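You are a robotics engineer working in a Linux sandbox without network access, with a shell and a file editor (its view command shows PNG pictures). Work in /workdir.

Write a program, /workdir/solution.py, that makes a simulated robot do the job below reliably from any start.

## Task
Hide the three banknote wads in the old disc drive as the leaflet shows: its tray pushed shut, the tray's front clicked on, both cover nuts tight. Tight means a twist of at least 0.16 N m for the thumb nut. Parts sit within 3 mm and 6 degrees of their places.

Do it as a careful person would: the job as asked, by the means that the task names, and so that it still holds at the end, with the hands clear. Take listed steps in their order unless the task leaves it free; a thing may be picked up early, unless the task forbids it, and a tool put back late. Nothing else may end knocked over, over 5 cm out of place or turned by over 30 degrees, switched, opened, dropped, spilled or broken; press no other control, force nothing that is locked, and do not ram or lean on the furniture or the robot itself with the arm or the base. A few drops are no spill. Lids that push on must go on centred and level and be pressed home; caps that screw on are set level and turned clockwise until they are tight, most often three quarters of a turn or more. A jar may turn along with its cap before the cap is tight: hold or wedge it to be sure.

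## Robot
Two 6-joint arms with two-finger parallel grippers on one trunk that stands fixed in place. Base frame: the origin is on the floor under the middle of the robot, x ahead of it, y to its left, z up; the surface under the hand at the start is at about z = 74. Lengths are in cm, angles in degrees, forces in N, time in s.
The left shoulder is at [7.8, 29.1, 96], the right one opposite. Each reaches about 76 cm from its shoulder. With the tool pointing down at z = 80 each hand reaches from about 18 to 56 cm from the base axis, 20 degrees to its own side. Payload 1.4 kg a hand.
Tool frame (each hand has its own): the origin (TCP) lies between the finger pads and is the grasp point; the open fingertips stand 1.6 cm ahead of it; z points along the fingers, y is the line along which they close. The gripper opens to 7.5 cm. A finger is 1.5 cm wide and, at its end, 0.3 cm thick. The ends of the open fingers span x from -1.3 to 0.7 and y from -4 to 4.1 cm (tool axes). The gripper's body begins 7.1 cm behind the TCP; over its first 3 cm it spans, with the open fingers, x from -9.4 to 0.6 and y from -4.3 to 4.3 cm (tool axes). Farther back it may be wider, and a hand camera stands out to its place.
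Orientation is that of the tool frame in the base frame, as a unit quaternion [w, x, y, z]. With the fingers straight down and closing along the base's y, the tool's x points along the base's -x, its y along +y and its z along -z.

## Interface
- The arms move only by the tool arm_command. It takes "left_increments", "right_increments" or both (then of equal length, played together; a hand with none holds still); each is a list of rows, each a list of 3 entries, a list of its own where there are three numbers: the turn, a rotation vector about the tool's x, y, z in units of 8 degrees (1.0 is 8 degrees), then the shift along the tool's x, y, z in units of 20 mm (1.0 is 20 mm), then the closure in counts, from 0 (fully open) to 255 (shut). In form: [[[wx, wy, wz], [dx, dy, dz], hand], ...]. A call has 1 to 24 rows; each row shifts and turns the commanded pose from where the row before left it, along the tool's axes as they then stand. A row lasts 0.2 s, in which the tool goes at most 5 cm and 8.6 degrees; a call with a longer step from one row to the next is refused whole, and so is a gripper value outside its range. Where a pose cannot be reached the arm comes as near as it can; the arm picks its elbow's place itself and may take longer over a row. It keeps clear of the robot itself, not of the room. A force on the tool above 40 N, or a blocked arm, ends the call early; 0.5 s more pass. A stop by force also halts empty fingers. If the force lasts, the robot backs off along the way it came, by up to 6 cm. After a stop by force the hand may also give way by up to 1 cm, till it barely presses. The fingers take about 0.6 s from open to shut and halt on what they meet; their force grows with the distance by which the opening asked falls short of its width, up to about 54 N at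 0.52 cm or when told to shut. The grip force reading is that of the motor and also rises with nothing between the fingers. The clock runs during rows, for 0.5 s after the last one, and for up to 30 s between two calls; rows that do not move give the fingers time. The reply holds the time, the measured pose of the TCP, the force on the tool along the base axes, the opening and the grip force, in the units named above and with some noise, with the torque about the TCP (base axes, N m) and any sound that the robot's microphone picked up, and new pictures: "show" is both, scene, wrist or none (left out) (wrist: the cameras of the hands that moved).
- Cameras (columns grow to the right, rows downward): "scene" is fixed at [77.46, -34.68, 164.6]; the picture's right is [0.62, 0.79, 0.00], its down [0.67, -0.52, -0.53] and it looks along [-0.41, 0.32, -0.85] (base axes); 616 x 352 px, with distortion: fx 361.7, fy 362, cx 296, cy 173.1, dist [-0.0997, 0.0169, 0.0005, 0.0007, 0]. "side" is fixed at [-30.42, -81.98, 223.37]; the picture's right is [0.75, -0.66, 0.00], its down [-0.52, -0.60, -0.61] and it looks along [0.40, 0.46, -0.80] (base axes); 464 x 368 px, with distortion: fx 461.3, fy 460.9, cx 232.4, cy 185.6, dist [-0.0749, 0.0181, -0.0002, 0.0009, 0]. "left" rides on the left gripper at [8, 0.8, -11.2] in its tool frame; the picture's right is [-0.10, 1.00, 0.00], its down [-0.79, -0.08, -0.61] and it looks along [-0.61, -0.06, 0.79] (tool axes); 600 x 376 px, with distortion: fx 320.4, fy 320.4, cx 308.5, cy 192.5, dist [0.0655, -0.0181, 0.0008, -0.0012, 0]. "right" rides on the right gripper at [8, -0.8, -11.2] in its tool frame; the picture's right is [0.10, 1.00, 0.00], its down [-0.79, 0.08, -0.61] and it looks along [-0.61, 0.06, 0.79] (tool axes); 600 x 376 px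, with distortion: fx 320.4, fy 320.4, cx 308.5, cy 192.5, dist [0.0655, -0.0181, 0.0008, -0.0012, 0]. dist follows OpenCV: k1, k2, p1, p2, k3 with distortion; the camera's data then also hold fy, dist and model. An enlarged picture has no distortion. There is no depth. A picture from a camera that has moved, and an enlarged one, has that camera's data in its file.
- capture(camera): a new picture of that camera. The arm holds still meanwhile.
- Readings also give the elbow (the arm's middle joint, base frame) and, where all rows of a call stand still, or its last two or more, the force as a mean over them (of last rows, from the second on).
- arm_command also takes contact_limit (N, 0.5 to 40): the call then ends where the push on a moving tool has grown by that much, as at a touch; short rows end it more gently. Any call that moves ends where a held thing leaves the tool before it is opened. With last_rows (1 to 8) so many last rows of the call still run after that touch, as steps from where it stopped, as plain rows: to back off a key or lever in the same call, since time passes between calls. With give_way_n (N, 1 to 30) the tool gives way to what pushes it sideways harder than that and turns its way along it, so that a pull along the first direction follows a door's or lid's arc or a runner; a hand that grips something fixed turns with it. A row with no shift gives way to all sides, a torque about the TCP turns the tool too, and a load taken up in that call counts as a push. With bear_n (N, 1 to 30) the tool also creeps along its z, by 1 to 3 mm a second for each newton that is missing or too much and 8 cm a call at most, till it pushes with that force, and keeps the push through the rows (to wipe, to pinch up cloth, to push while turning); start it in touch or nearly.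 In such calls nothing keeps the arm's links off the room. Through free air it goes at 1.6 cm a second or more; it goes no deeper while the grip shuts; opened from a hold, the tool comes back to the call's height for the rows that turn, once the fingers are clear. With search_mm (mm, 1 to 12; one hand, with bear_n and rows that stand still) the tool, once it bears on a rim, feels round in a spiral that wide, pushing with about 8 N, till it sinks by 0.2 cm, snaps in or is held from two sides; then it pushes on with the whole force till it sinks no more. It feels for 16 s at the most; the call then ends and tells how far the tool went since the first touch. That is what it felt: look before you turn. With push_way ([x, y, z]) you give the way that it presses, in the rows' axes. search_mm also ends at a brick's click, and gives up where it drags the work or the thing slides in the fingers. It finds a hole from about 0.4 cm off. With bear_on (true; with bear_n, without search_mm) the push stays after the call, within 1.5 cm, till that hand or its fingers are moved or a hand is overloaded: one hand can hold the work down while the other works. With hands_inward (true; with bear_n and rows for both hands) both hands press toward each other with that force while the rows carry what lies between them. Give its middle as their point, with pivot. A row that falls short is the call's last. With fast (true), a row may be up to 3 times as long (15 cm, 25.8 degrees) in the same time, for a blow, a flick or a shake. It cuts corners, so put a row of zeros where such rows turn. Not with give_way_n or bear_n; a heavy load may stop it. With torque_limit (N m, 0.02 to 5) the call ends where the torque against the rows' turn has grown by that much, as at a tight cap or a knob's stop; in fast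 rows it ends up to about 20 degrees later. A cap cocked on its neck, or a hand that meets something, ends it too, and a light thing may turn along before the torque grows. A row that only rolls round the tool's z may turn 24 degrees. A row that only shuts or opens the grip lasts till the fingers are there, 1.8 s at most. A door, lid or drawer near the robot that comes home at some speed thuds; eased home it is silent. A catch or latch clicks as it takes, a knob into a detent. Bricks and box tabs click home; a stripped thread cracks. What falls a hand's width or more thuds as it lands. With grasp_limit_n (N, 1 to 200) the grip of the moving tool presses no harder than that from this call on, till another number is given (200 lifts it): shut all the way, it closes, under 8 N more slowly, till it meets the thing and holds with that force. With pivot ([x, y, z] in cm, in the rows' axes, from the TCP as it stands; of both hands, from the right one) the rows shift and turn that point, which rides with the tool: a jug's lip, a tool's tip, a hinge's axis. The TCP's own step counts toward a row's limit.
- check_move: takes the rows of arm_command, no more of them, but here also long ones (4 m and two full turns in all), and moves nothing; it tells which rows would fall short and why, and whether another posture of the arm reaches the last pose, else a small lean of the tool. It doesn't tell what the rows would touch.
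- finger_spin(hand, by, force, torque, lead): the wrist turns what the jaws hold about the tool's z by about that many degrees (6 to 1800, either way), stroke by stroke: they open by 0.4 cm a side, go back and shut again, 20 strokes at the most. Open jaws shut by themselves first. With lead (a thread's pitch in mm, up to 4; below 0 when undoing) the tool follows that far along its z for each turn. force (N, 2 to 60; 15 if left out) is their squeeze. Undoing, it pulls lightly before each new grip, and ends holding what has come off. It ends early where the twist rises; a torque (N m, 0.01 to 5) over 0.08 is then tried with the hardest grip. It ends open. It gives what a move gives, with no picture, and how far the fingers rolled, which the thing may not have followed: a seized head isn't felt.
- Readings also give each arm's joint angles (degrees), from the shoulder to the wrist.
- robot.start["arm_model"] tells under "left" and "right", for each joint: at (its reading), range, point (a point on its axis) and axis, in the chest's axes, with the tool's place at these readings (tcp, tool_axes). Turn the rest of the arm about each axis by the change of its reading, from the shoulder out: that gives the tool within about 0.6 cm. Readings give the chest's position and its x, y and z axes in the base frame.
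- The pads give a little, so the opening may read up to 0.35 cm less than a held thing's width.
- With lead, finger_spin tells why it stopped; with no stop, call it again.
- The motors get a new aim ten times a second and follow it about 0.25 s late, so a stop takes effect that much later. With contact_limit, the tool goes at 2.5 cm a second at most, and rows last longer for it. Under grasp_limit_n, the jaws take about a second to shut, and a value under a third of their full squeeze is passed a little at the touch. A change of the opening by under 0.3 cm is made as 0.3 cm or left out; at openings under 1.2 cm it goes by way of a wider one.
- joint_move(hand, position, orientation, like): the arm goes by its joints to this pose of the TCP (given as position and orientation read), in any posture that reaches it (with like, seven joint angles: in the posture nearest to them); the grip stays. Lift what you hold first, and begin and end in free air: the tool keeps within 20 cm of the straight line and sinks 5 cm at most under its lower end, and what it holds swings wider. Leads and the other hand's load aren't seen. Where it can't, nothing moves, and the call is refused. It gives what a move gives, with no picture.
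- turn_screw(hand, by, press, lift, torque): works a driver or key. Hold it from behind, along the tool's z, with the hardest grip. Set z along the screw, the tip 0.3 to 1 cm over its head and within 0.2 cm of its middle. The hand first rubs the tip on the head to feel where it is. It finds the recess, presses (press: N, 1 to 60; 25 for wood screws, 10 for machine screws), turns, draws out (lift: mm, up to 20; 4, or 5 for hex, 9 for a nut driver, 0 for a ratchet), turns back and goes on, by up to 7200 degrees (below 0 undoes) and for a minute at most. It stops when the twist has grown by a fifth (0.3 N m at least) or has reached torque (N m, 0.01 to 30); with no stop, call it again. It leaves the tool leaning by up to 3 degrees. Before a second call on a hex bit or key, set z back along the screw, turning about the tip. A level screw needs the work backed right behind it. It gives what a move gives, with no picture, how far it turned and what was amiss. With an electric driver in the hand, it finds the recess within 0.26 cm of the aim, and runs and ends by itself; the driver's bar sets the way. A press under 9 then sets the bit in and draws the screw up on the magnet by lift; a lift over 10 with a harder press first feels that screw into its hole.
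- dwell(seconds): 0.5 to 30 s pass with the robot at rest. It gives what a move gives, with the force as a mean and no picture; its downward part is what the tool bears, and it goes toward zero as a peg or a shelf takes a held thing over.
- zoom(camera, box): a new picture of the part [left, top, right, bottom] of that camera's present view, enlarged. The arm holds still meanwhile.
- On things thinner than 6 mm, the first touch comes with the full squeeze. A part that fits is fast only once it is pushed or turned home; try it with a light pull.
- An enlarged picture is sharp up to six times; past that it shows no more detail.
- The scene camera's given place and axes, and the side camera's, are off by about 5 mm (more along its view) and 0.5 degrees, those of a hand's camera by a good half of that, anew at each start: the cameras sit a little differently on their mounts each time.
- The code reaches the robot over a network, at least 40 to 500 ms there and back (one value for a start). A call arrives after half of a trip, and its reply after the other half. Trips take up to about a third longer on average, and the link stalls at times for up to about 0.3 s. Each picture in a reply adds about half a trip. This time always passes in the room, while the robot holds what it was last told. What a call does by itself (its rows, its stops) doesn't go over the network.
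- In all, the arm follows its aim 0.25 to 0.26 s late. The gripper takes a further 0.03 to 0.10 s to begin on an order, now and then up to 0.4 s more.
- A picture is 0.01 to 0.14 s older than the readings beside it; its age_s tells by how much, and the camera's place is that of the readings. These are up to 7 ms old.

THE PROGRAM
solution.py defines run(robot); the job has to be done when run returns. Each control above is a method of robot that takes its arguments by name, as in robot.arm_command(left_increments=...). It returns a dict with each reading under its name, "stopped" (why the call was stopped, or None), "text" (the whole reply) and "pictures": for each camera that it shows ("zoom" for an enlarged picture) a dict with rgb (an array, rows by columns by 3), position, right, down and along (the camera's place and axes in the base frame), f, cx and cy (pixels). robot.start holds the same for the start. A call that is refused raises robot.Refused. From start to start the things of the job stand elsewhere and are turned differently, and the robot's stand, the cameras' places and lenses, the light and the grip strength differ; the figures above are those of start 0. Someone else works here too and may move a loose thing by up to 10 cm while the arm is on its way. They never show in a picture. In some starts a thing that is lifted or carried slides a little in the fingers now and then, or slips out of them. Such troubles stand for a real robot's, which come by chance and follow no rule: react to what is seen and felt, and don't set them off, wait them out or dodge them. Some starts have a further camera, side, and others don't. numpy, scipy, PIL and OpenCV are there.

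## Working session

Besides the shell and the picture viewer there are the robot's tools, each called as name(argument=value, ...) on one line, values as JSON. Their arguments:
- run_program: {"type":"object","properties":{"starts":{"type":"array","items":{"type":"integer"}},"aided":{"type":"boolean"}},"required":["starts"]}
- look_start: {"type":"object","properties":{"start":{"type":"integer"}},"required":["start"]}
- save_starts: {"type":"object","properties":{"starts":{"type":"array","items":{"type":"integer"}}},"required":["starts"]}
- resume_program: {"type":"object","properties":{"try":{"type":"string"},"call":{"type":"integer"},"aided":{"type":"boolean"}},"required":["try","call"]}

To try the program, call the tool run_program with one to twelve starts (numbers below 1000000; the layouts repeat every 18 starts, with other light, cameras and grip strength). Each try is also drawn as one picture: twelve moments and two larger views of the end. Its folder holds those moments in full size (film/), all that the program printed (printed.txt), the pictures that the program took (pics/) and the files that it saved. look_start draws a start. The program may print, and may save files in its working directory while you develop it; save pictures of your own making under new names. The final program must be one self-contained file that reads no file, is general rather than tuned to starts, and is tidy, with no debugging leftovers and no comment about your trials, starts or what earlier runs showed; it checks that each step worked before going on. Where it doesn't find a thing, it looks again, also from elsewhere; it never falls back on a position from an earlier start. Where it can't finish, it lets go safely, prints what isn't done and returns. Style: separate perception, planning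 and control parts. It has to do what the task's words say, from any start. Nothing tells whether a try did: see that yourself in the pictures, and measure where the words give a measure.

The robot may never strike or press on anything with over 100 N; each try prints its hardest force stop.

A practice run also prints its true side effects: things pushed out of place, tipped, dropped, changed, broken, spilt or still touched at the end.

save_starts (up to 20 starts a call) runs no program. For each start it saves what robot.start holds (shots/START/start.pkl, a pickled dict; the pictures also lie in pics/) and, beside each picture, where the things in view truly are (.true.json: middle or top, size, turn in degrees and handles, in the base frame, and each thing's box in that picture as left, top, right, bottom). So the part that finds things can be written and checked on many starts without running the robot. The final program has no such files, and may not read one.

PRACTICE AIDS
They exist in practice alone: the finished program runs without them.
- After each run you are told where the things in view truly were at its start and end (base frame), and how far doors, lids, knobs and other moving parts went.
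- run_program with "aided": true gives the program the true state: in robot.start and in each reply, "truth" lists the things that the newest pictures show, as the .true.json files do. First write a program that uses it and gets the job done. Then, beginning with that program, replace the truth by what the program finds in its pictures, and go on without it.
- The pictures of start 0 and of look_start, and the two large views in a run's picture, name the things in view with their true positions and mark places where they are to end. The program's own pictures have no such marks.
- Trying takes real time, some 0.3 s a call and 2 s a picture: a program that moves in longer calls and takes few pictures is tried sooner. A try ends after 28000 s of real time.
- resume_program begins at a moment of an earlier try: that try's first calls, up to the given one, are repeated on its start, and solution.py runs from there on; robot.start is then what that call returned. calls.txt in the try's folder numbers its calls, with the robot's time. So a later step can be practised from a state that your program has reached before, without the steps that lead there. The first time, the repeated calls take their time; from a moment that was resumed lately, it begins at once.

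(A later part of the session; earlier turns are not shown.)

```bash
cd /workdir && cut -c1-200 runs/035_start59/log.txt | grep -v "turn_against\|shut 30\| 0.12 1 4" | head -230
```

```text
===== 7 cover on call 427 cpu 1
 427  seat cover
 427    fetch cover
 427      transfer cover -> (<left p45 h-90 w1.82> [0.00 0.12 3.00 y-0.0 t0.0] True) (0) 
 427      pick cover <left p45 h-90 w1.82>
 430        look left 0.66 [ 0.03 -0.08  0.45 -0.29 -0.17 -0.06] card:0.24/1 wad:0.62/28 front:0.73/30 cover:0.93/84[1.98 25.18 -0.04 y0.1 t0.1] nut:0.08/1 nut:0.37/1
 432        look left 0.72 [ 0.07  0.05  0.01  0.1  -0.25 -0.05] wad:0.79/18 front:0.86/31 cover:0.90/106[1.97 25.16 -0.03 y-0.1 t0.2]
 434        settle [1.98 25.93 4.90 y-90.1 t135.0] 0.15 -> None (1) [ 0.07 -0.05  0.01 -0.05 -0.08  0.03]
 436        look left 0.73 [ 0.01 -0.01  0.   -0.   -0.09  0.01] wad:0.56/8 front:0.91/23 cover:0.79/71[1.99 25.18 -0.03 y-0.2 t0.2]
 437        settle [2.00 25.95 3.10 y-90.2 t135.1] 0.09 2.00 -> None (1) [-0.07  0.02  0.16 -0.02  0.    0.06]
 438        shut 50 -> None (1) (1.94, 45.3)
 440        look left 0.64 [-0.02 -0.   -0.01  0.01  0.05 -0.  ] wad:0.81/12 front:0.83/12 cover*:0.79/55[1.65 25.26 1.39 y-0.4 t1.7]
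 440      pick  -> True (13) 
 440    fetch  -> [0.00 0.12 3.00 y-0.0 t0.0] (13) 
 440    insert cover [0.00 0.12 3.00 y-0.0 t0.0] 0.17
 440      line_up cover [0.00 0.12 3.00 y-0.0 t0.0] [[-6.   0.   3.2] [ 0.   0.   3. ] [ 0.   0.   1.5]]
 442        look left 0.31 [-0.    0.04 -0.04  0.09  0.02  0.03] front:0.72/8 cover*:0.76/38[-6.55 0.69 5.94 y0.0 t2.2]
 444        settle [-6.03 1.01 9.21 y-89.9 t135.0] 0.15 12.63 3 -> None (2) [ 0.02 -0.1   0.12 -0.58 -0.01 -0.24]
 445        look left 0.28 [0. 0. 0. 0. 0. 0.] cover*:0.59/31[-6.04 0.39 6.01 y0.3 t0.8]
 447        settle [-0.03 1.00 9.00 y-89.8 t135.0] 0.15 12.63 3 -> None (2) [-0.01 -0.07 -0.21 -0.    0.   -0.15]
 448        look left 0.00 [0. 0. 0. 0. 0. 0.] 
 451        settle [-0.03 1.00 7.50 y-89.8 t135.0] 0.15 12.63 3 -> None (3) [-0.02  0.01  0.13 -0.36 -0.43  0.1 ]
 452        look left 0.00 [0. 0. 0. 0. 0. 0.] cover*:0.72/21[-0.02 0.12 4.33 y-0.0 t0.6]
 472      lower [-0.03 1.00 5.90 y-89.8 t135.0] 12.63 -> 0.22 (20) [-0.25  0.03 -0.22  0.06 -0.41  0.06]
 472    insert  -> True (32) 
 472    release cover
 476    look left 0.55 [-0.08  0.09 -0.14  0.24  0.29  0.04] cover:0.40/83[0.48 -0.29 3.66 y0.7 t3.4] nut:0.76/11 nut:0.81/10
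 476    find (View) cover Scene [ 0.46 -0.25] 12 5.50 -> False (0) ('[0.46 -0.25 3.67 y-0.2 t0.7]', array([ 0.2 , -0.23], dtype=float32))
 476    fetch cover
 476      recover cover
 476        view_from [[ -3.87 -13.25   0.  ] [ -3.87  12.75   0.  ] [  4.8  -13.25   0.  ] [  4.8   12.75   0.  ]] [-9.19 -0.25 24.14] None
 480          look right 0.23 [0. 0. 0. 0. 0. 0.] 
 480        view_from  -> View (4) 
 480        find (View) cover Scene (0.46 -0.25) (14 21) 5.50 -> True (0) ('[-0.36 0.48 3.08 y0.4 t0.1]', array([ 0.2 , -0.23], dtype=float32))
 480      transfer cover -> (<right p-20 h-90 w1.82> [0.00 0.12 3.00 y-0.0 t0.0] True) (0) 
 480      pick cover <right p-20 h-90 w1.82>
 482        look right 0.78 [ 0.18 -0.01 -0.01 -0.04 -0.4  -0.09] front:0.30/7 cover:0.86/102[-0.13 0.32 3.10 y0.0 t0.1]
 484        look right 0.84 [ 0.03  0.03  0.06  0.07 -0.08 -0.01] cover:0.88/77[-0.08 0.29 3.09 y0.0 t0.2]
 485        settle [-0.09 -0.09 8.09 y-90.0 t160.0] 0.15 -> None (0) [ 0.06 -0.08  0.01  0.02 -0.17  0.11]
 487        look right 0.85 [ 0.02 -0.01  0.02 -0.03 -0.03 -0.03] cover:0.88/85[-0.07 0.29 3.09 y0.1 t0.2]
 489        settle [-0.08 -0.09 6.29 y-89.9 t159.9] 0.09 2.00 -> None (2) [ 0.02 -0.05 -0.    0.03  0.08 -0.16]
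 490        shut 50 -> None (1) (1.97, 46.1)
 492        look right 0.81 [ 0.02 -0.02 -0.06 -0.03 -0.06 -0.02] cover*:0.88/66[-0.27 0.23 4.39 y0.1 t0.8]
 492      pick  -> True (12) 
 492    fetch  -> [0.00 0.12 3.00 y-0.0 t0.0] (16) 
 492    insert cover [0.00 0.12 3.00 y-0.0 t0.0] 0.17
 492      line_up cover [0.00 0.12 3.00 y-0.0 t0.0] [[-6.   0.   3.2] [ 0.   0.   3. ] [ 0.   0.   1.5]]
 494        look right 0.68 [-0.12 -0.03 -0.09 -0.24  0.15  0.26] card:0.65/12 cover*:0.80/60[-6.60 -0.19 6.72 y0.2 t1.6]
 497        settle [-6.02 -0.23 9.26 y-89.9 t160.0] 0.15 12.63 3 -> None (3) [-0.04  0.17  0.07  0.14  0.36  0.18]
 498        look right 0.79 [ 0.03 -0.02  0.03 -0.07 -0.08 -0.01] card:0.59/7 cover*:0.86/59[-5.98 0.03 6.21 y-0.0 t0.4]
 500        settle [-0.02 -0.23 9.05 y-89.9 t160.0] 0.15 12.63 3 -> None (2) [0.05 0.06 0.16 0.63 0.04 0.04]
 501        look right 0.71 [ 0.13 -0.03  0.01 -0.06 -0.31 -0.06] cover*:0.83/45[0.10 -0.13 5.91 y-0.3 t0.7]
 503        settle [-0.02 -0.23 7.55 y-89.9 t160.0] 0.15 12.63 3 -> None (2) [ 0.03 -0.    0.1   0.45 -0.41 -0.07]
 504        look right 0.71 [ 0.06 -0.    0.03  0.06 -0.09 -0.1 ] cover*:0.86/66[0.14 0.13 4.46 y0.0 t0.1]
 505        settle [-0.02 -0.23 7.56 y-89.9 t160.1] 0.06 12.63 -> None (1) [-0.03 -0.02  0.03  0.27 -0.36  0.07]
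 506        look right 0.67 [ 0.01 -0.01 -0.01 -0.01 -0.01 -0.03] cover*:0.86/66[0.04 0.08 4.42 y-0.1 t0.4]
 509        settle [-0.02 -0.23 7.57 y-89.9 t160.1] 0.06 12.63 -> None (3) [-0.04  0.01  0.03  0.24 -0.36 -0.09]
 510        look right 0.67 [ 0.01 -0.01 -0.01 -0.02 -0.   -0.03] cover*:0.86/66[0.03 0.09 4.42 y0.0 t0.3]
 525      lower [-0.02 -0.23 5.97 y-89.9 t160.2] 12.63 -> 1.29 (15) [-0.14  0.1  -1.29 -0.21 -0.12  0.03]
 526      line_up cover [-0.04 0.16 3.00 y-0.0 t0.0] [[0.  0.  1.5]]
 527        look right 0.72 [-0.02 -0.01 -0.03 -0.04  0.06 -0.01] cover*:0.86/66[0.05 0.03 4.62 y0.1 t0.4]
 528        settle [-0.06 -0.19 7.57 y-89.9 t160.1] 0.15 12.63 3 -> None (1) [ 0.07 -0.01  0.07 -0.02 -0.56 -0.13]
 529        look right 0.81 [ 0.03 -0.01  0.01  0.   -0.05 -0.04] cover*:0.86/66[-0.13 0.20 4.44 y0.1 t0.5]
 537        settle [-0.06 -0.19 7.56 y-89.9 t160.1] 0.06 12.63 -> None (8) [-0.03 -0.    0.05  0.28 -0.16 -0.15]
 538        look right 0.77 [ 0.01 -0.    0.01  0.01 -0.02 -0.04] cover*:0.86/66[-0.06 0.17 4.38 y0.1 t0.3]
 559      lower [-0.06 -0.19 5.97 y-89.9 t160.1] 12.63 -> 0.28 (21) [ 0.02  0.04 -0.28 -0.14 -0.09  0.2 ]
 560      line_up cover [0.01 0.04 3.00 y-0.0 t0.0] [[0.  0.  1.5]]
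 561        look right 0.80 [-0.02 -0.   -0.02 -0.02  0.06  0.  ] cover*:0.87/66[-0.09 0.16 3.64 y-0.1 t0.3]
 562        settle [-0.01 -0.31 7.56 y-89.9 t160.1] 0.15 12.63 3 -> None (1) [-0.   -0.13 -0.06 -0.16 -0.01  0.06]
 563        look right 0.74 [-0.01 -0.   -0.   -0.01  0.03 -0.01] cover*:0.84/66[0.10 0.18 4.69 y-0.1 t0.3]
 573        settle [-0.01 -0.31 7.56 y-89.9 t160.1] 0.06 12.63 -> None (10) [ 0.07  0.04  0.05 -0.14  0.27  0.16]
 574        look right 0.73 [-0.01  0.   -0.    0.    0.04 -0.  ] cover*:0.87/66[-0.04 -0.03 4.49 y-0.0 t0.3]
 577        settle [-0.01 -0.31 7.56 y-89.9 t160.1] 0.06 12.63 -> None (3) [ 0.05  0.02 -0.02 -0.05  0.27  0.05]
 578        look right 0.74 [-0.    0.    0.01  0.01  0.01  0.  ] cover*:0.86/66[0.01 -0.01 4.63 y-0.1 t0.4]
 591      lower [-0.01 -0.31 5.96 y-89.9 t160.1] 12.63 -> 1.28 (13) [ 0.03 -0.02 -1.28 -0.1  -0.02 -0.02]
 592      line_up cover [0.06 0.20 3.00 y-0.0 t0.0] [[0.  0.  1.5]]
 593        look right 0.75 [ 0.01  0.    0.01  0.01 -0.03 -0.01] cover*:0.86/66[-0.03 -0.05 4.71 y0.0 t0.2]
 594        settle [0.04 -0.15 7.56 y-89.8 t160.1] 0.15 12.63 3 -> None (1) [ 0.04  0.01 -0.26 -0.05  0.04 -0.07]
 595        look right 0.72 [ 0.01 -0.01 -0.   -0.01 -0.03 -0.01] cover*:0.82/66[0.11 0.10 4.79 y-0.0 t0.3]
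 605        settle [0.04 -0.15 7.57 y-89.8 t160.1] 0.06 12.63 -> None (10) [ 0.11  0.04  0.14  0.03 -0.07  0.12]
 606        look right 0.73 [ 0.03 -0.    0.02  0.01 -0.05 -0.03] cover*:0.87/66[0.01 0.11 4.38 y-0.1 t0.0]
 610        settle [0.04 -0.15 7.56 y-89.8 t160.1] 0.06 12.63 -> None (4) [-0.02 -0.02 -0.02  0.04 -0.02  0.01]
 611        look right 0.73 [ 0.01 -0.    0.    0.   -0.03 -0.02] cover*:0.84/66[0.15 0.12 4.53 y-0.1 t0.0]
 612        settle [0.04 -0.15 7.56 y-89.8 t160.1] 0.06 12.63 -> None (1) [ 0.    0.03  0.04  0.04  0.04 -0.08]
 620      lower [0.04 -0.15 5.96 y-89.8 t160.1] 12.63 -> 1.29 (8) [ 0.01 -0.03 -1.29 -0.14 -0.11  0.01]
 621      line_up cover [-0.12 0.10 3.00 y-0.0 t0.0] [[0.  0.  1.5]]
 622        look right 0.73 [ 0.01 -0.01 -0.02 -0.01 -0.03 -0.01] cover*:0.86/66[0.01 0.17 4.66 y-0.1 t0.4]
 623        settle [-0.14 -0.25 7.56 y-89.8 t160.1] 0.15 12.63 3 -> None (1) [ 0.02 -0.03  0.13  0.18 -0.65 -0.1 ]
 624        look right 0.81 [-0.01 -0.01 -0.03 -0.01  0.02 -0.01] cover*:0.87/66[-0.09 -0.01 4.57 y0.2 t0.6]
 631        settle [-0.14 -0.25 7.56 y-89.8 t160.1] 0.06 12.63 -> None (7) [-0.03  0.02  0.06  0.06 -0.22  0.  ]
 632        look right 0.82 [ 0.03 -0.    0.02  0.01 -0.06 -0.02] cover*:0.87/66[-0.15 0.15 4.33 y0.0 t0.3]
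 641      lower [-0.14 -0.25 5.96 y-89.8 t160.0] 12.63 -> 1.21 (9) [ 0.02 -0.14 -1.21 -0.15  0.03 -0.31]
 642      line_up cover [0.11 0.05 3.00 y-0.0 t0.0] [[0.  0.  1.5]]
 643        look right 0.79 [ 0.01 -0.    0.01 -0.   -0.   -0.02] cover*:0.86/66[-0.16 0.25 4.54 y0.3 t0.2]
 646        settle [0.09 -0.30 7.57 y-89.8 t160.1] 0.15 12.63 3 -> None (3) [-0.07 -0.08  0.04 -0.11  0.25  0.11]
 647        look right 0.71 [-0.   -0.   -0.01 -0.    0.01  0.  ] cover*:0.83/66[0.23 0.09 4.49 y-0.2 t0.4]
 653        settle [0.09 -0.30 7.57 y-89.8 t160.0] 0.06 12.63 -> None (6) [-0.02 -0.05 -0.01 -0.08  0.26 -0.06]
 654        look right 0.71 [-0.   -0.   -0.01  0.    0.01 -0.  ] cover*:0.83/66[0.19 0.05 4.57 y0.0 t0.3]
 662      lower [0.09 -0.30 5.97 y-89.8 t160.0] 12.63 -> 1.29 (8) [-0.02 -0.07 -1.29 -0.01 -0.2  -0.19]
 663      line_up cover [-0.04 0.26 3.00 y-0.0 t0.0] [[0.  0.  1.5]]
 664        look right 0.73 [ 0.01 -0.01 -0.02 -0.01 -0.04  0.  ] cover*:0.83/66[0.14 -0.00 4.76 y-0.0 t0.3]
 665        settle [-0.06 -0.09 7.57 y-89.8 t160.0] 0.15 12.63 3 -> None (1) [-0.05  0.07 -0.07  0.02 -0.35 -0.04]
 666        look right 0.72 [ 0.01 -0.    0.01 -0.01 -0.03 -0.02] cover*:0.86/67[-0.03 0.19 4.44 y0.1 t0.5]
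 669        settle [-0.06 -0.09 7.57 y-89.8 t160.0] 0.06 12.63 -> None (3) [ 0.01  0.02  0.05  0.09 -0.27 -0.05]
 670        look right 0.73 [ 0.01  0.    0.03  0.   -0.01 -0.01] cover*:0.86/67[0.01 0.21 4.48 y0.0 t0.2]
 671        settle [-0.06 -0.09 7.57 y-89.8 t160.0] 0.06 12.63 -> None (1) [-0.01  0.01 -0.04  0.13 -0.23 -0.13]
 672        look right 0.76 [-0.   -0.   -0.01 -0.    0.01 -0.01] cover*:0.86/67[-0.03 0.16 4.47 y0.0 t0.4]
 680        settle [-0.06 -0.09 7.57 y-89.8 t160.0] 0.06 12.63 -> None (8) [-0.05  0.01 -0.05 -0.13 -0.04  0.03]
 700      lower [-0.06 -0.09 5.97 y-89.8 t160.0] 12.63 -> 0.30 (20) [ 0.06 -0.03 -0.3   0.09 -0.64 -0.16]
 701      line_up cover [-0.07 -0.02 3.00 y-0.0 t0.0] [[0.  0.  1.5]]
 702        look right 0.80 [ 0.   -0.   -0.02 -0.   -0.01 -0.01] cover*:0.87/66[-0.12 0.35 3.91 y0.0 t0.9]
 704        settle [-0.10 -0.37 7.56 y-89.8 t160.0] 0.15 12.63 3 -> None (2) [-0.02 -0.13  0.04  0.11 -0.47 -0.05]
 705        look right 0.82 [-0.01  0.    0.    0.01  0.02 -0.  ] cover*:0.87/66[-0.09 0.11 4.42 y0.1 t0.6]
 710        settle [-0.10 -0.37 7.56 y-89.8 t160.0] 0.06 12.63 -> None (5) [ 0.02 -0.03  0.01  0.24 -0.4   0.05]
 711        look right 0.81 [-0.    0.    0.01  0.    0.01  0.01] cover*:0.87/66[-0.11 -0.07 4.50 y-0.1 t0.5]
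 735      lower [-0.10 -0.37 5.96 y-89.8 t160.0] 12.63 -> 0.88 (24) [ 0.02 -0.1  -0.88 -0.26 -0.03 -0.07]
 736      line_up cover [0.16 0.18 3.00 y-0.0 t0.0] [[0.  0.  1.5]]
 737        look right 0.73 [-0.01  0.    0.01  0.01  0.02 -0.01] cover*:0.85/66[0.09 0.15 4.58 y0.0 t0.5]
 737        settle [0.14 -0.17 7.56 y-89.8 t160.0] 0.15 12.63 3 -> None (0) [ 0.08  0.05 -0.07 -0.36  0.33 -0.04]
 738        look right 0.73 [-0.   -0.   -0.01 -0.01  0.01  0.  ] cover*:0.86/66[-0.02 0.18 4.64 y0.0 t0.4]
 745        settle [0.14 -0.17 7.56 y-89.8 t160.0] 0.06 12.63 -> None (7) [ 0.02 -0.03 -0.04  0.16  0.13  0.  ]
 746        look right 0.67 [ 0.03 -0.   -0.    0.01 -0.07 -0.01] cover*:0.82/66[0.17 0.24 4.62 y-0.0 t0.2]
 748        settle [0.14 -0.17 7.56 y-89.8 t160.0] 0.06 12.63 -> None (2) [ 0.05 -0.01 -0.05  0.02  0.02  0.01]
 749        look right 0.72 [ 0.01 -0.    0.01  0.01 -0.01 -0.02] cover*:0.84/66[0.12 0.19 4.53 y0.1 t0.1]
 756      lower [0.13 -0.17 5.96 y-89.8 t160.0] 12.63 -> 1.31 (7) [ 0.05 -0.14 -1.31 -0.12 -0.15 -0.19]
 757      line_up cover [-0.17 0.19 3.00 y-0.0 t0.0] [[0.  0.  1.5]]
 758        look right 0.72 [ 0.01 -0.   -0.   -0.01 -0.02 -0.01] cover*:0.87/66[0.06 0.25 4.44 y0.1 t0.3]
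 759        settle [-0.19 -0.16 7.56 y-89.8 t160.0] 0.15 12.63 3 -> None (1) [ 0.08 -0.02  0.11  0.07 -0.92 -0.33]
 760        look right 0.81 [ 0.01 -0.01 -0.    0.   -0.01 -0.03] cover*:0.87/66[-0.29 0.23 4.40 y0.3 t0.8]
 770        settle [-0.19 -0.16 7.56 y-89.8 t160.0] 0.06 12.63 -> None (10) [ 0.01 -0.02  0.03  0.17 -0.54 -0.12]
 771        look right 0.79 [ 0.   -0.   -0.   -0.01 -0.   -0.03] cover*:0.87/66[-0.09 0.22 4.46 y0.2 t0.4]
 777        settle [-0.19 -0.16 7.56 y-89.8 t160.0] 0.06 12.63 -> None (6) [ 0.02 -0.    0.04  0.05 -0.38 -0.11]
 778        look right 0.81 [ 0.02 -0.    0.01  0.   -0.03 -0.02] cover*:0.87/66[-0.18 0.19 4.44 y0.1 t0.3]
 799      lower [-0.19 -0.16 5.96 y-89.8 t160.0] 12.63 -> 0.12 (21) [-0.06 -0.06 -0.12 -0.03 -0.05 -0.17]
 799    insert  -> True (307) 
 799    release cover
 803    look right 0.84 [ 0.02  0.02  0.04  0.03 -0.04 -0.01] cover:0.90/83[-0.06 0.33 3.10 y0.0 t0.6]
===== 8 first nut tight call 803 cpu 19
 803  screw_on thumb nut
 803    start_thread thumb nut
 803      fetch thumb nut
 803        transfer thumb nut -> (<right p25 h-60 w2.3> [-5.20 8.70 4.40 y120.0 t0.0] True) (0) 
 803        pick thumb nut <right p25 h-60 w2.3>
 806          look right 0.72 [-0.09  0.04 -0.1   0.01  0.36  0.08] front:0.85/49 cover:0.90/32 nut:0.81/31[-12.40 -15.51 -0.01 y-0.0 t0.0] nut:0.79/27
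 808          look right 0.72 [ 0.02  0.02 -0.06 -0.02  0.04 -0.01] front:0.80/48 cover:0.89/25 nut:0.83/33[-12.41 -15.51 -0.01 y-0.0 t0.0] nut:0.71/26
 812          settle [-12.64 -15.11 3.80 y-60.0 t155.0] 0.15 -> None (3) [ 0.1  -0.01  0.19 -0.06 -0.37  0.13]
 814          look right 0.70 [ 0.01 -0.01 -0.04  0.02  0.04 -0.04] front:0.68/44 cover:0.88/21 nut:0.74/36[-12.41 -15.50 0.00 y-0.0 t0.1] nut:0.76/10
 817          settle [-12.64 -15.10 2.01 y-60.0 t154.9] 0.09 2.00 -> None (3) [-0.    0.03  0.01  0.01  0.06 -0.09]
 818          shut 60 -> None (1) (2.27, 58.0)
 820          look right 0.72 [ 0.03  0.05  0.   -0.01 -0.06  0.07] front:0.86/49 cover:0.91/26 nut*:0.83/26[-12.23 -15.43 2.56 y0.0 t0.3] nut:0.78/29
 820        pick  -> True (17) 
 820      fetch  -> [-5.20 8.70 4.40 y120.0 t0.0] (17) 
 820      line_up thumb nut [-5.20 8.70 4.40 y120.0 t0.0] [[0.   0.   2.2 ] [0.   0.   1.25]]
 823        look right 0.66 [-0.1   0.03  0.03 -0.12  0.06  0.1 ] cover:0.79/70 nut*:0.84/24[-5.28 8.63 7.69 y120.1 t0.1]
 825        settle [-5.40 8.35 8.52 y60.1 t155.8] 0.15 1.16 3 -> None (2) [ 0.01  0.09  0.06  0.1  -0.31  0.03]
 826        look right 0.65 [-0.05  0.05  0.01  0.01  0.03  0.04] cover:0.79/73 nut*:0.85/24[-5.07 8.76 6.74 y120.0 t0.4]
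 828        settle [-5.39 8.37 7.57 y60.1 t156.0] 0.15 1.16 3 -> None (2) [ 0.03  0.05  0.14  0.45 -0.49  0.09]
 829        look right 0.67 [ 0.04 -0.05  0.01 -0.05 -0.06 -0.07] cover:0.81/68 nut*:0.81/24[-5.25 8.64 5.50 y119.9 t0.7]
 829      try_thread thumb nut [-5.20 8.70 4.40 y120.0 t0.0]
 841        lower [-5.39 8.36 6.82 y60.1 t156.0] 0 0.06 -> 0.14 (12) [ 0.08 -0.02 -0.14  0.12 -0.29 -0.02]
 853        is_tied  -> True (4) 
 853      try_thread  -> True (24) 
 853      release thumb nut
 856    run_down thumb nut
 856      stroke thumb nut -> (<left p20 h-0 w2.3> 30 130) (0) 
 860      look left 0.74 [ 0.01  0.01  0.01  0.01 -0.03  0.02] cover:0.87/80 nut:0.82/35[-5.24 8.68 5.01 y0.0 t0.2]
 863      settle [-5.57 8.49 8.62 y30.0 t160.0] 0.15 1 3 -> None (3) [ 0.05  0.12  0.1   0.02 -0.13  0.18]
 865      look left 0.73 [-0.07 -0.11  0.   -0.05  0.02 -0.13] cover:0.84/74 nut:0.84/36[-5.28 8.68 5.03 y0.0 t0.4]
 875      look left 0.73 [0.01 0.09 0.   0.05 0.03 0.08] cover:0.84/72 nut:0.88/37[-5.30 8.62 5.01 y0.0 t0.6]
 882      look left 0.73 [ 0.    0.02  0.01 -0.01  0.01  0.03] cover:0.87/71 nut:0.86/37[-5.33 8.60 4.98 y0.0 t0.7]
 891      look left 0.74 [-0.01 -0.04 -0.01 -0.02 -0.   -0.04] cover:0.88/73 nut:0.83/37[-5.36 8.64 4.97 y0.0 t0.7]
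 898      look left 0.73 [ 0.04 -0.    0.02 -0.05 -0.06  0.03] cover:0.88/70 nut:0.87/37[-5.37 8.63 4.94 y0.0 t0.8]
 905      look left 0.73 [ 0.01 -0.    0.03  0.02 -0.05 -0.01] cover:0.87/70 nut:0.89/37[-5.39 8.64 4.89 y0.0 t0.8]
 913      look left 0.74 [ 0.    0.03 -0.02  0.02  0.02  0.02] cover:0.88/70 nut:0.89/37[-5.38 8.60 4.87 y0.0 t0.9]
 922      look left 0.75 [-0.01  0.01 -0.01  0.01  0.03 -0.  ] cover:0.89/74 nut:0.90/36[-5.38 8.58 4.84 y0.0 t0.9]
 928      look left 0.75 [-0.01  0.02  0.    0.01  0.02  0.02] cover:0.89/71 nut:0.89/37[-5.38 8.56 4.80 y0.0 t0.9]
 936      look left 0.76 [ 0.02 -0.02  0.01 -0.04 -0.04 -0.01] cover:0.90/73 nut:0.88/37[-5.39 8.59 4.77 y0.0 t1.0]
 942      look left 0.74 [-0.03  0.01 -0.03  0.04  0.06 -0.01] cover:0.88/71 nut:0.87/37[-5.38 8.59 4.74 y0.0 t1.0]
 950      look left 0.75 [ 0.02 -0.02  0.01 -0.   -0.04 -0.01] cover:0.88/72 nut:0.88/37[-5.40 8.62 4.71 y0.0 t1.0]
 956      look left 0.74 [ 0.01  0.01  0.01 -0.02 -0.02  0.03] cover:0.88/71 nut:0.88/37[-5.39 8.60 4.67 y0.0 t1.0]
 963      look left 0.75 [-0.03 -0.02 -0.02  0.03  0.03 -0.05] cover:0.88/72 nut:0.88/37[-5.39 8.65 4.65 y0.0 t1.0]
 970      look left 0.74 [ 0.04 -0.01  0.01 -0.04 -0.07  0.03] cover:0.87/71 nut:0.89/37[-5.40 8.65 4.62 y0.0 t1.0]
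 977      look left 0.74 [ 0.02  0.01  0.01  0.02 -0.04  0.02] cover:0.87/72 nut:0.87/36[-5.41 8.65 4.58 y0.0 t1.0]
 987      look left 0.74 [-0.04 -0.   -0.03  0.03  0.07 -0.04] cover:0.89/74 nut:0.87/36[-5.40 8.66 4.56 y0.0 t1.0]
 990        STOPPED stopped in row 9 (left hand): the torque grew by the amount asked; the commanded pose is now the measured one
 994      look left 0.75 [-0.01 -0.01 -0.   -0.02  0.02 -0.01] cover:0.90/74 nut:0.86/37[-5.41 8.66 4.54 y0.0 t1.1]
 997      shut 60 -> None (1) (2.19, 58.0)
1011      wring [-5.41  8.66  4.54] 0.36 -> 0.41 (14) twist 0.52
===== 9 second nut tight call 1014 cpu 25
1014  screw_on thumb nut
1014    start_thread thumb nut
1014      fetch thumb nut
1014        transfer thumb nut -> (<right p45 h60 w2.3> [5.20 8.70 4.40 y-0.0 t0.0] True) (0) 
1014        pick thumb nut <right p45 h60 w2.3>
1018          look right 0.54 [-0.07  0.11 -0.04  0.19  0.15  0.22] wad:0.00/3 card:0.06/15 front:0.57/66 cover:0.83/41 nut:0.34/9 nut:0.64/36[-14.12 -19.53 -0.00 y0.0 t0.0]
1020          look right 0.56 [ 0.02 -0.03 -0.05 -0.08 -0.02 -0.02] card:0.03/13 front:0.68/41 cover:0.89/29 nut:0.50/9 nut:0.68/34[-14.13 -19.52 0.01 y0.0 t0.0]
1021          settle [-14.52 -20.20 3.69 y60.0 t135.0] 0.15 -> None (0) [ 0.11  0.04  0.11 -0.1  -0.61 -0.08]
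1023          look right 0.43 [ 0.   -0.01 -0.03  0.02  0.07 -0.05] wad:0.00/1 card:0.04/18 front:0.61/31 cover:0.86/25 nut:0.42/4 nut:0.64/32[-14.14 -19.52 0.02 y-0.0 t0.0]
1023          settle [-14.53 -20.19 1.91 y60.0 t135.0] 0.09 2.00 -> None (0) [-0.01 -0.03 -0.16 -0.02 -0.22  0.09]
1024          shut 60 -> None (1) (2.21, 58.4)
1026          look right 0.52 [-0.02  0.02 -0.    0.09  0.01  0.07] wad:0.00/1 card:0.01/20 front:0.69/71 cover:0.78/15 nut*:0.66/24[-13.88 -19.70 2.74 y-0.2 t0.6]
1026        pick  -> True (12) 
1026      fetch  -> [5.20 8.70 4.40 y-0.0 t0.0] (12) 
1026      line_up thumb nut [5.20 8.70 4.40 y-0.0 t0.0] [[0.   0.   2.2 ] [0.   0.   1.25]]
1029        look right 0.77 [ 0.13 -0.19 -0.02 -0.13 -0.08 -0.35] cover:0.76/30 nut:0.75/10 nut*:0.67/24[5.41 8.38 7.63 y-0.4 t0.5]
1032        settle [4.84 8.06 8.64 y59.9 t135.0] 0.15 1.16 3 -> None (3) [-0.02  0.13  0.02  0.11 -0.04  0.13]
1033        look right 0.74 [ 0.01 -0.03  0.03 -0.07 -0.03  0.02] cover:0.72/37 nut:0.71/12 nut*:0.68/24[5.29 8.45 6.66 y-0.2 t0.2]
1036        settle [4.84 8.07 7.68 y59.9 t134.9] 0.15 1.16 3 -> None (3) [ 0.26  0.11  0.27  0.71 -1.16  0.02]
1037        look right 0.73 [ 0.04 -0.02  0.02  0.05 -0.03 -0.02] cover:0.75/43 nut:0.74/16 nut*:0.68/24[4.93 8.51 5.34 y-0.0 t1.4]
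1042        settle [4.85 8.07 7.68 y59.9 t134.8] 0.06 1.16 -> None (5) [ 0.03 -0.    0.11  0.14 -0.33 -0.12]
1043        look right 0.74 [ 0.01  0.01  0.01  0.05  0.01 -0.02] cover:0.75/42 nut:0.73/12 nut*:0.67/24[5.15 8.69 5.43 y0.0 t0.4]
1043      try_thread thumb nut [5.20 8.70 4.40 y-0.0 t0.0]
1051        lower [4.85 8.08 6.92 y59.9 t134.7] 0 0.06 -> 0.24 (8) [ 0.04 -0.12 -0.24 -0.05 -0.24 -0.12]
1063        is_tied  -> True (4) 
1063      try_thread  -> True (20) 
1063      release thumb nut
1066    run_down thumb nut
1066      stroke thumb nut -> (<left p40 h-0 w2.3> 10 80) (0) 
1070      look left 0.72 [-0.01  0.03  0.    0.14 -0.01 -0.03] cover:0.62/27 nut:0.77/39[5.11 8.72 4.98 y-0.0 t0.5]
1072      settle [4.41 8.59 8.51 y10.0 t140.0] 0.15 1 3 -> None (2) [-0.01 -0.09  0.03 -0.18 -0.3  -0.17]
1074      look left 0.71 [ 0.03 -0.01  0.07 -0.04 -0.09 -0.02] cover:0.63/39 nut:0.84/35[5.07 8.73 5.01 y0.0 t0.8]
1082      look left 0.73 [-0.01  0.02 -0.01  0.01  0.03  0.  ] cover:0.67/40 nut:0.80/36[5.04 8.70 5.02 y0.0 t0.9]
1088      look left 0.75 [-0.   -0.02  0.01 -0.03 -0.   -0.02] cover:0.68/40 nut:0.85/36[5.01 8.71 5.02 y0.0 t1.0]
1097      look left 0.74 [-0.   -0.02 -0.01 -0.05  0.    0.01] cover:0.68/41 nut:0.86/35[4.98 8.73 5.01 y0.0 t1.0]
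1103      look left 0.74 [ 0.01  0.01  0.02 -0.01 -0.01  0.  ] cover:0.67/41 nut:0.85/36[4.95 8.71 4.99 y0.0 t1.1]
1109      look left 0.77 [-0.02 -0.   -0.02  0.02  0.03 -0.02] cover:0.74/40 nut:0.85/36[4.93 8.71 4.98 y0.0 t1.1]
1116      look left 0.74 [ 0.01 -0.02  0.02 -0.01 -0.04 -0.01] cover:0.69/41 nut:0.83/36[4.92 8.72 4.96 y0.0 t1.2]
1122      look left 0.76 [ 0.   -0.    0.   -0.02  0.   -0.  ] cover:0.70/42 nut:0.88/36[4.91 8.72 4.95 y0.0 t1.2]
1129      look left 0.75 [-0.03 -0.01 -0.03  0.02  0.04 -0.03] cover:0.68/42 nut:0.87/36[4.92 8.73 4.94 y0.0 t1.2]
1135      look left 0.76 [ 0.01  0.02  0.01  0.01 -0.    0.03] cover:0.71/41 nut:0.86/36[4.92 8.70 4.93 y0.0 t1.3]
```

```bash
cd /workdir && ls && wc -l src/*.py && cat mk.sh build.sh && ls runs | tail -20
```

```text
P.json
an1.py
an10.py
an2.py
an3.py
an4.py
an5.py
an6.py
an7.py
an8.py
an9.py
an_drift.py
build.sh
calib1.py
calib2.py
calib3.py
calib4.py
cams.pkl
ck.py
dev.py
ed.py
exp
fake.py
fric.npy
lib0.py
mk.sh
mont.py
objs.pkl
old
orth.py
path.py
pics
plot.py
pmodel.py
runs
shots
show.py
sim1.py
sim2.py
solution.py
src
start0
startviews.pkl
t_body.py
t_body2.py
t_cover.py
t_cover2.py
t_dbg.py
t_dbg2.py
t_drops.py
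t_edge.py
t_evid.py
t_find.py
t_front.py
t_gain.py
t_hold.py
t_lag.py
t_lag2.py
t_mount.py
t_nut.py
t_park.py
t_plan.py
t_refind.py
t_reg.py
t_still.py
t_stop.py
t_stop2.py
t_thread.py
t_tr.py
v
vw.py
   124 src/a_base.py
    99 src/b_shape.py
   163 src/c_models.py
   362 src/d_track.py
    64 src/e_filter.py
   401 src/f_find.py
   262 src/g_plan.py
   229 src/h_arm.py
   492 src/i_job.py
  2196 total
#!/bin/bash
# mk.sh [-r run_dir step] ['python text'] : debug build, optionally resuming at a step of an earlier run
cd /workdir; : > v/extra.py
if [ "$1" = -r ]; then python3 - $2 $3 <<'PY'
import pickle,sys,base64
S=pickle.load(open(f'runs/{sys.argv[1]}/rec.pkl','rb'))['check'][int(sys.argv[2])]
open('v/extra.py','w').write('\nRESUME = %r\n'%base64.b64encode(pickle.dumps(S)));print('resume at call',S['n'])
PY
shift 3; fi
echo "$1" >> v/extra.py
./build.sh $EXP v/extra.py exp/debug.py
#!/bin/bash
# build.sh [experiment files]: solution.py = src + extra files
cd /workdir && cat src/*.py "$@" > solution.py && python3 -c "import ast;ast.parse(open('solution.py').read())" && wc -l solution.py
031_start39
031_start41
031_start48
031_start49
032_start42
032_start43
032_start44
032_start45
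033_start59
033_start60
033_start61
033_start62
033_start63
033_start65
033_start68
033_start69
033_start70
033_start71
034_start5
035_start59
```

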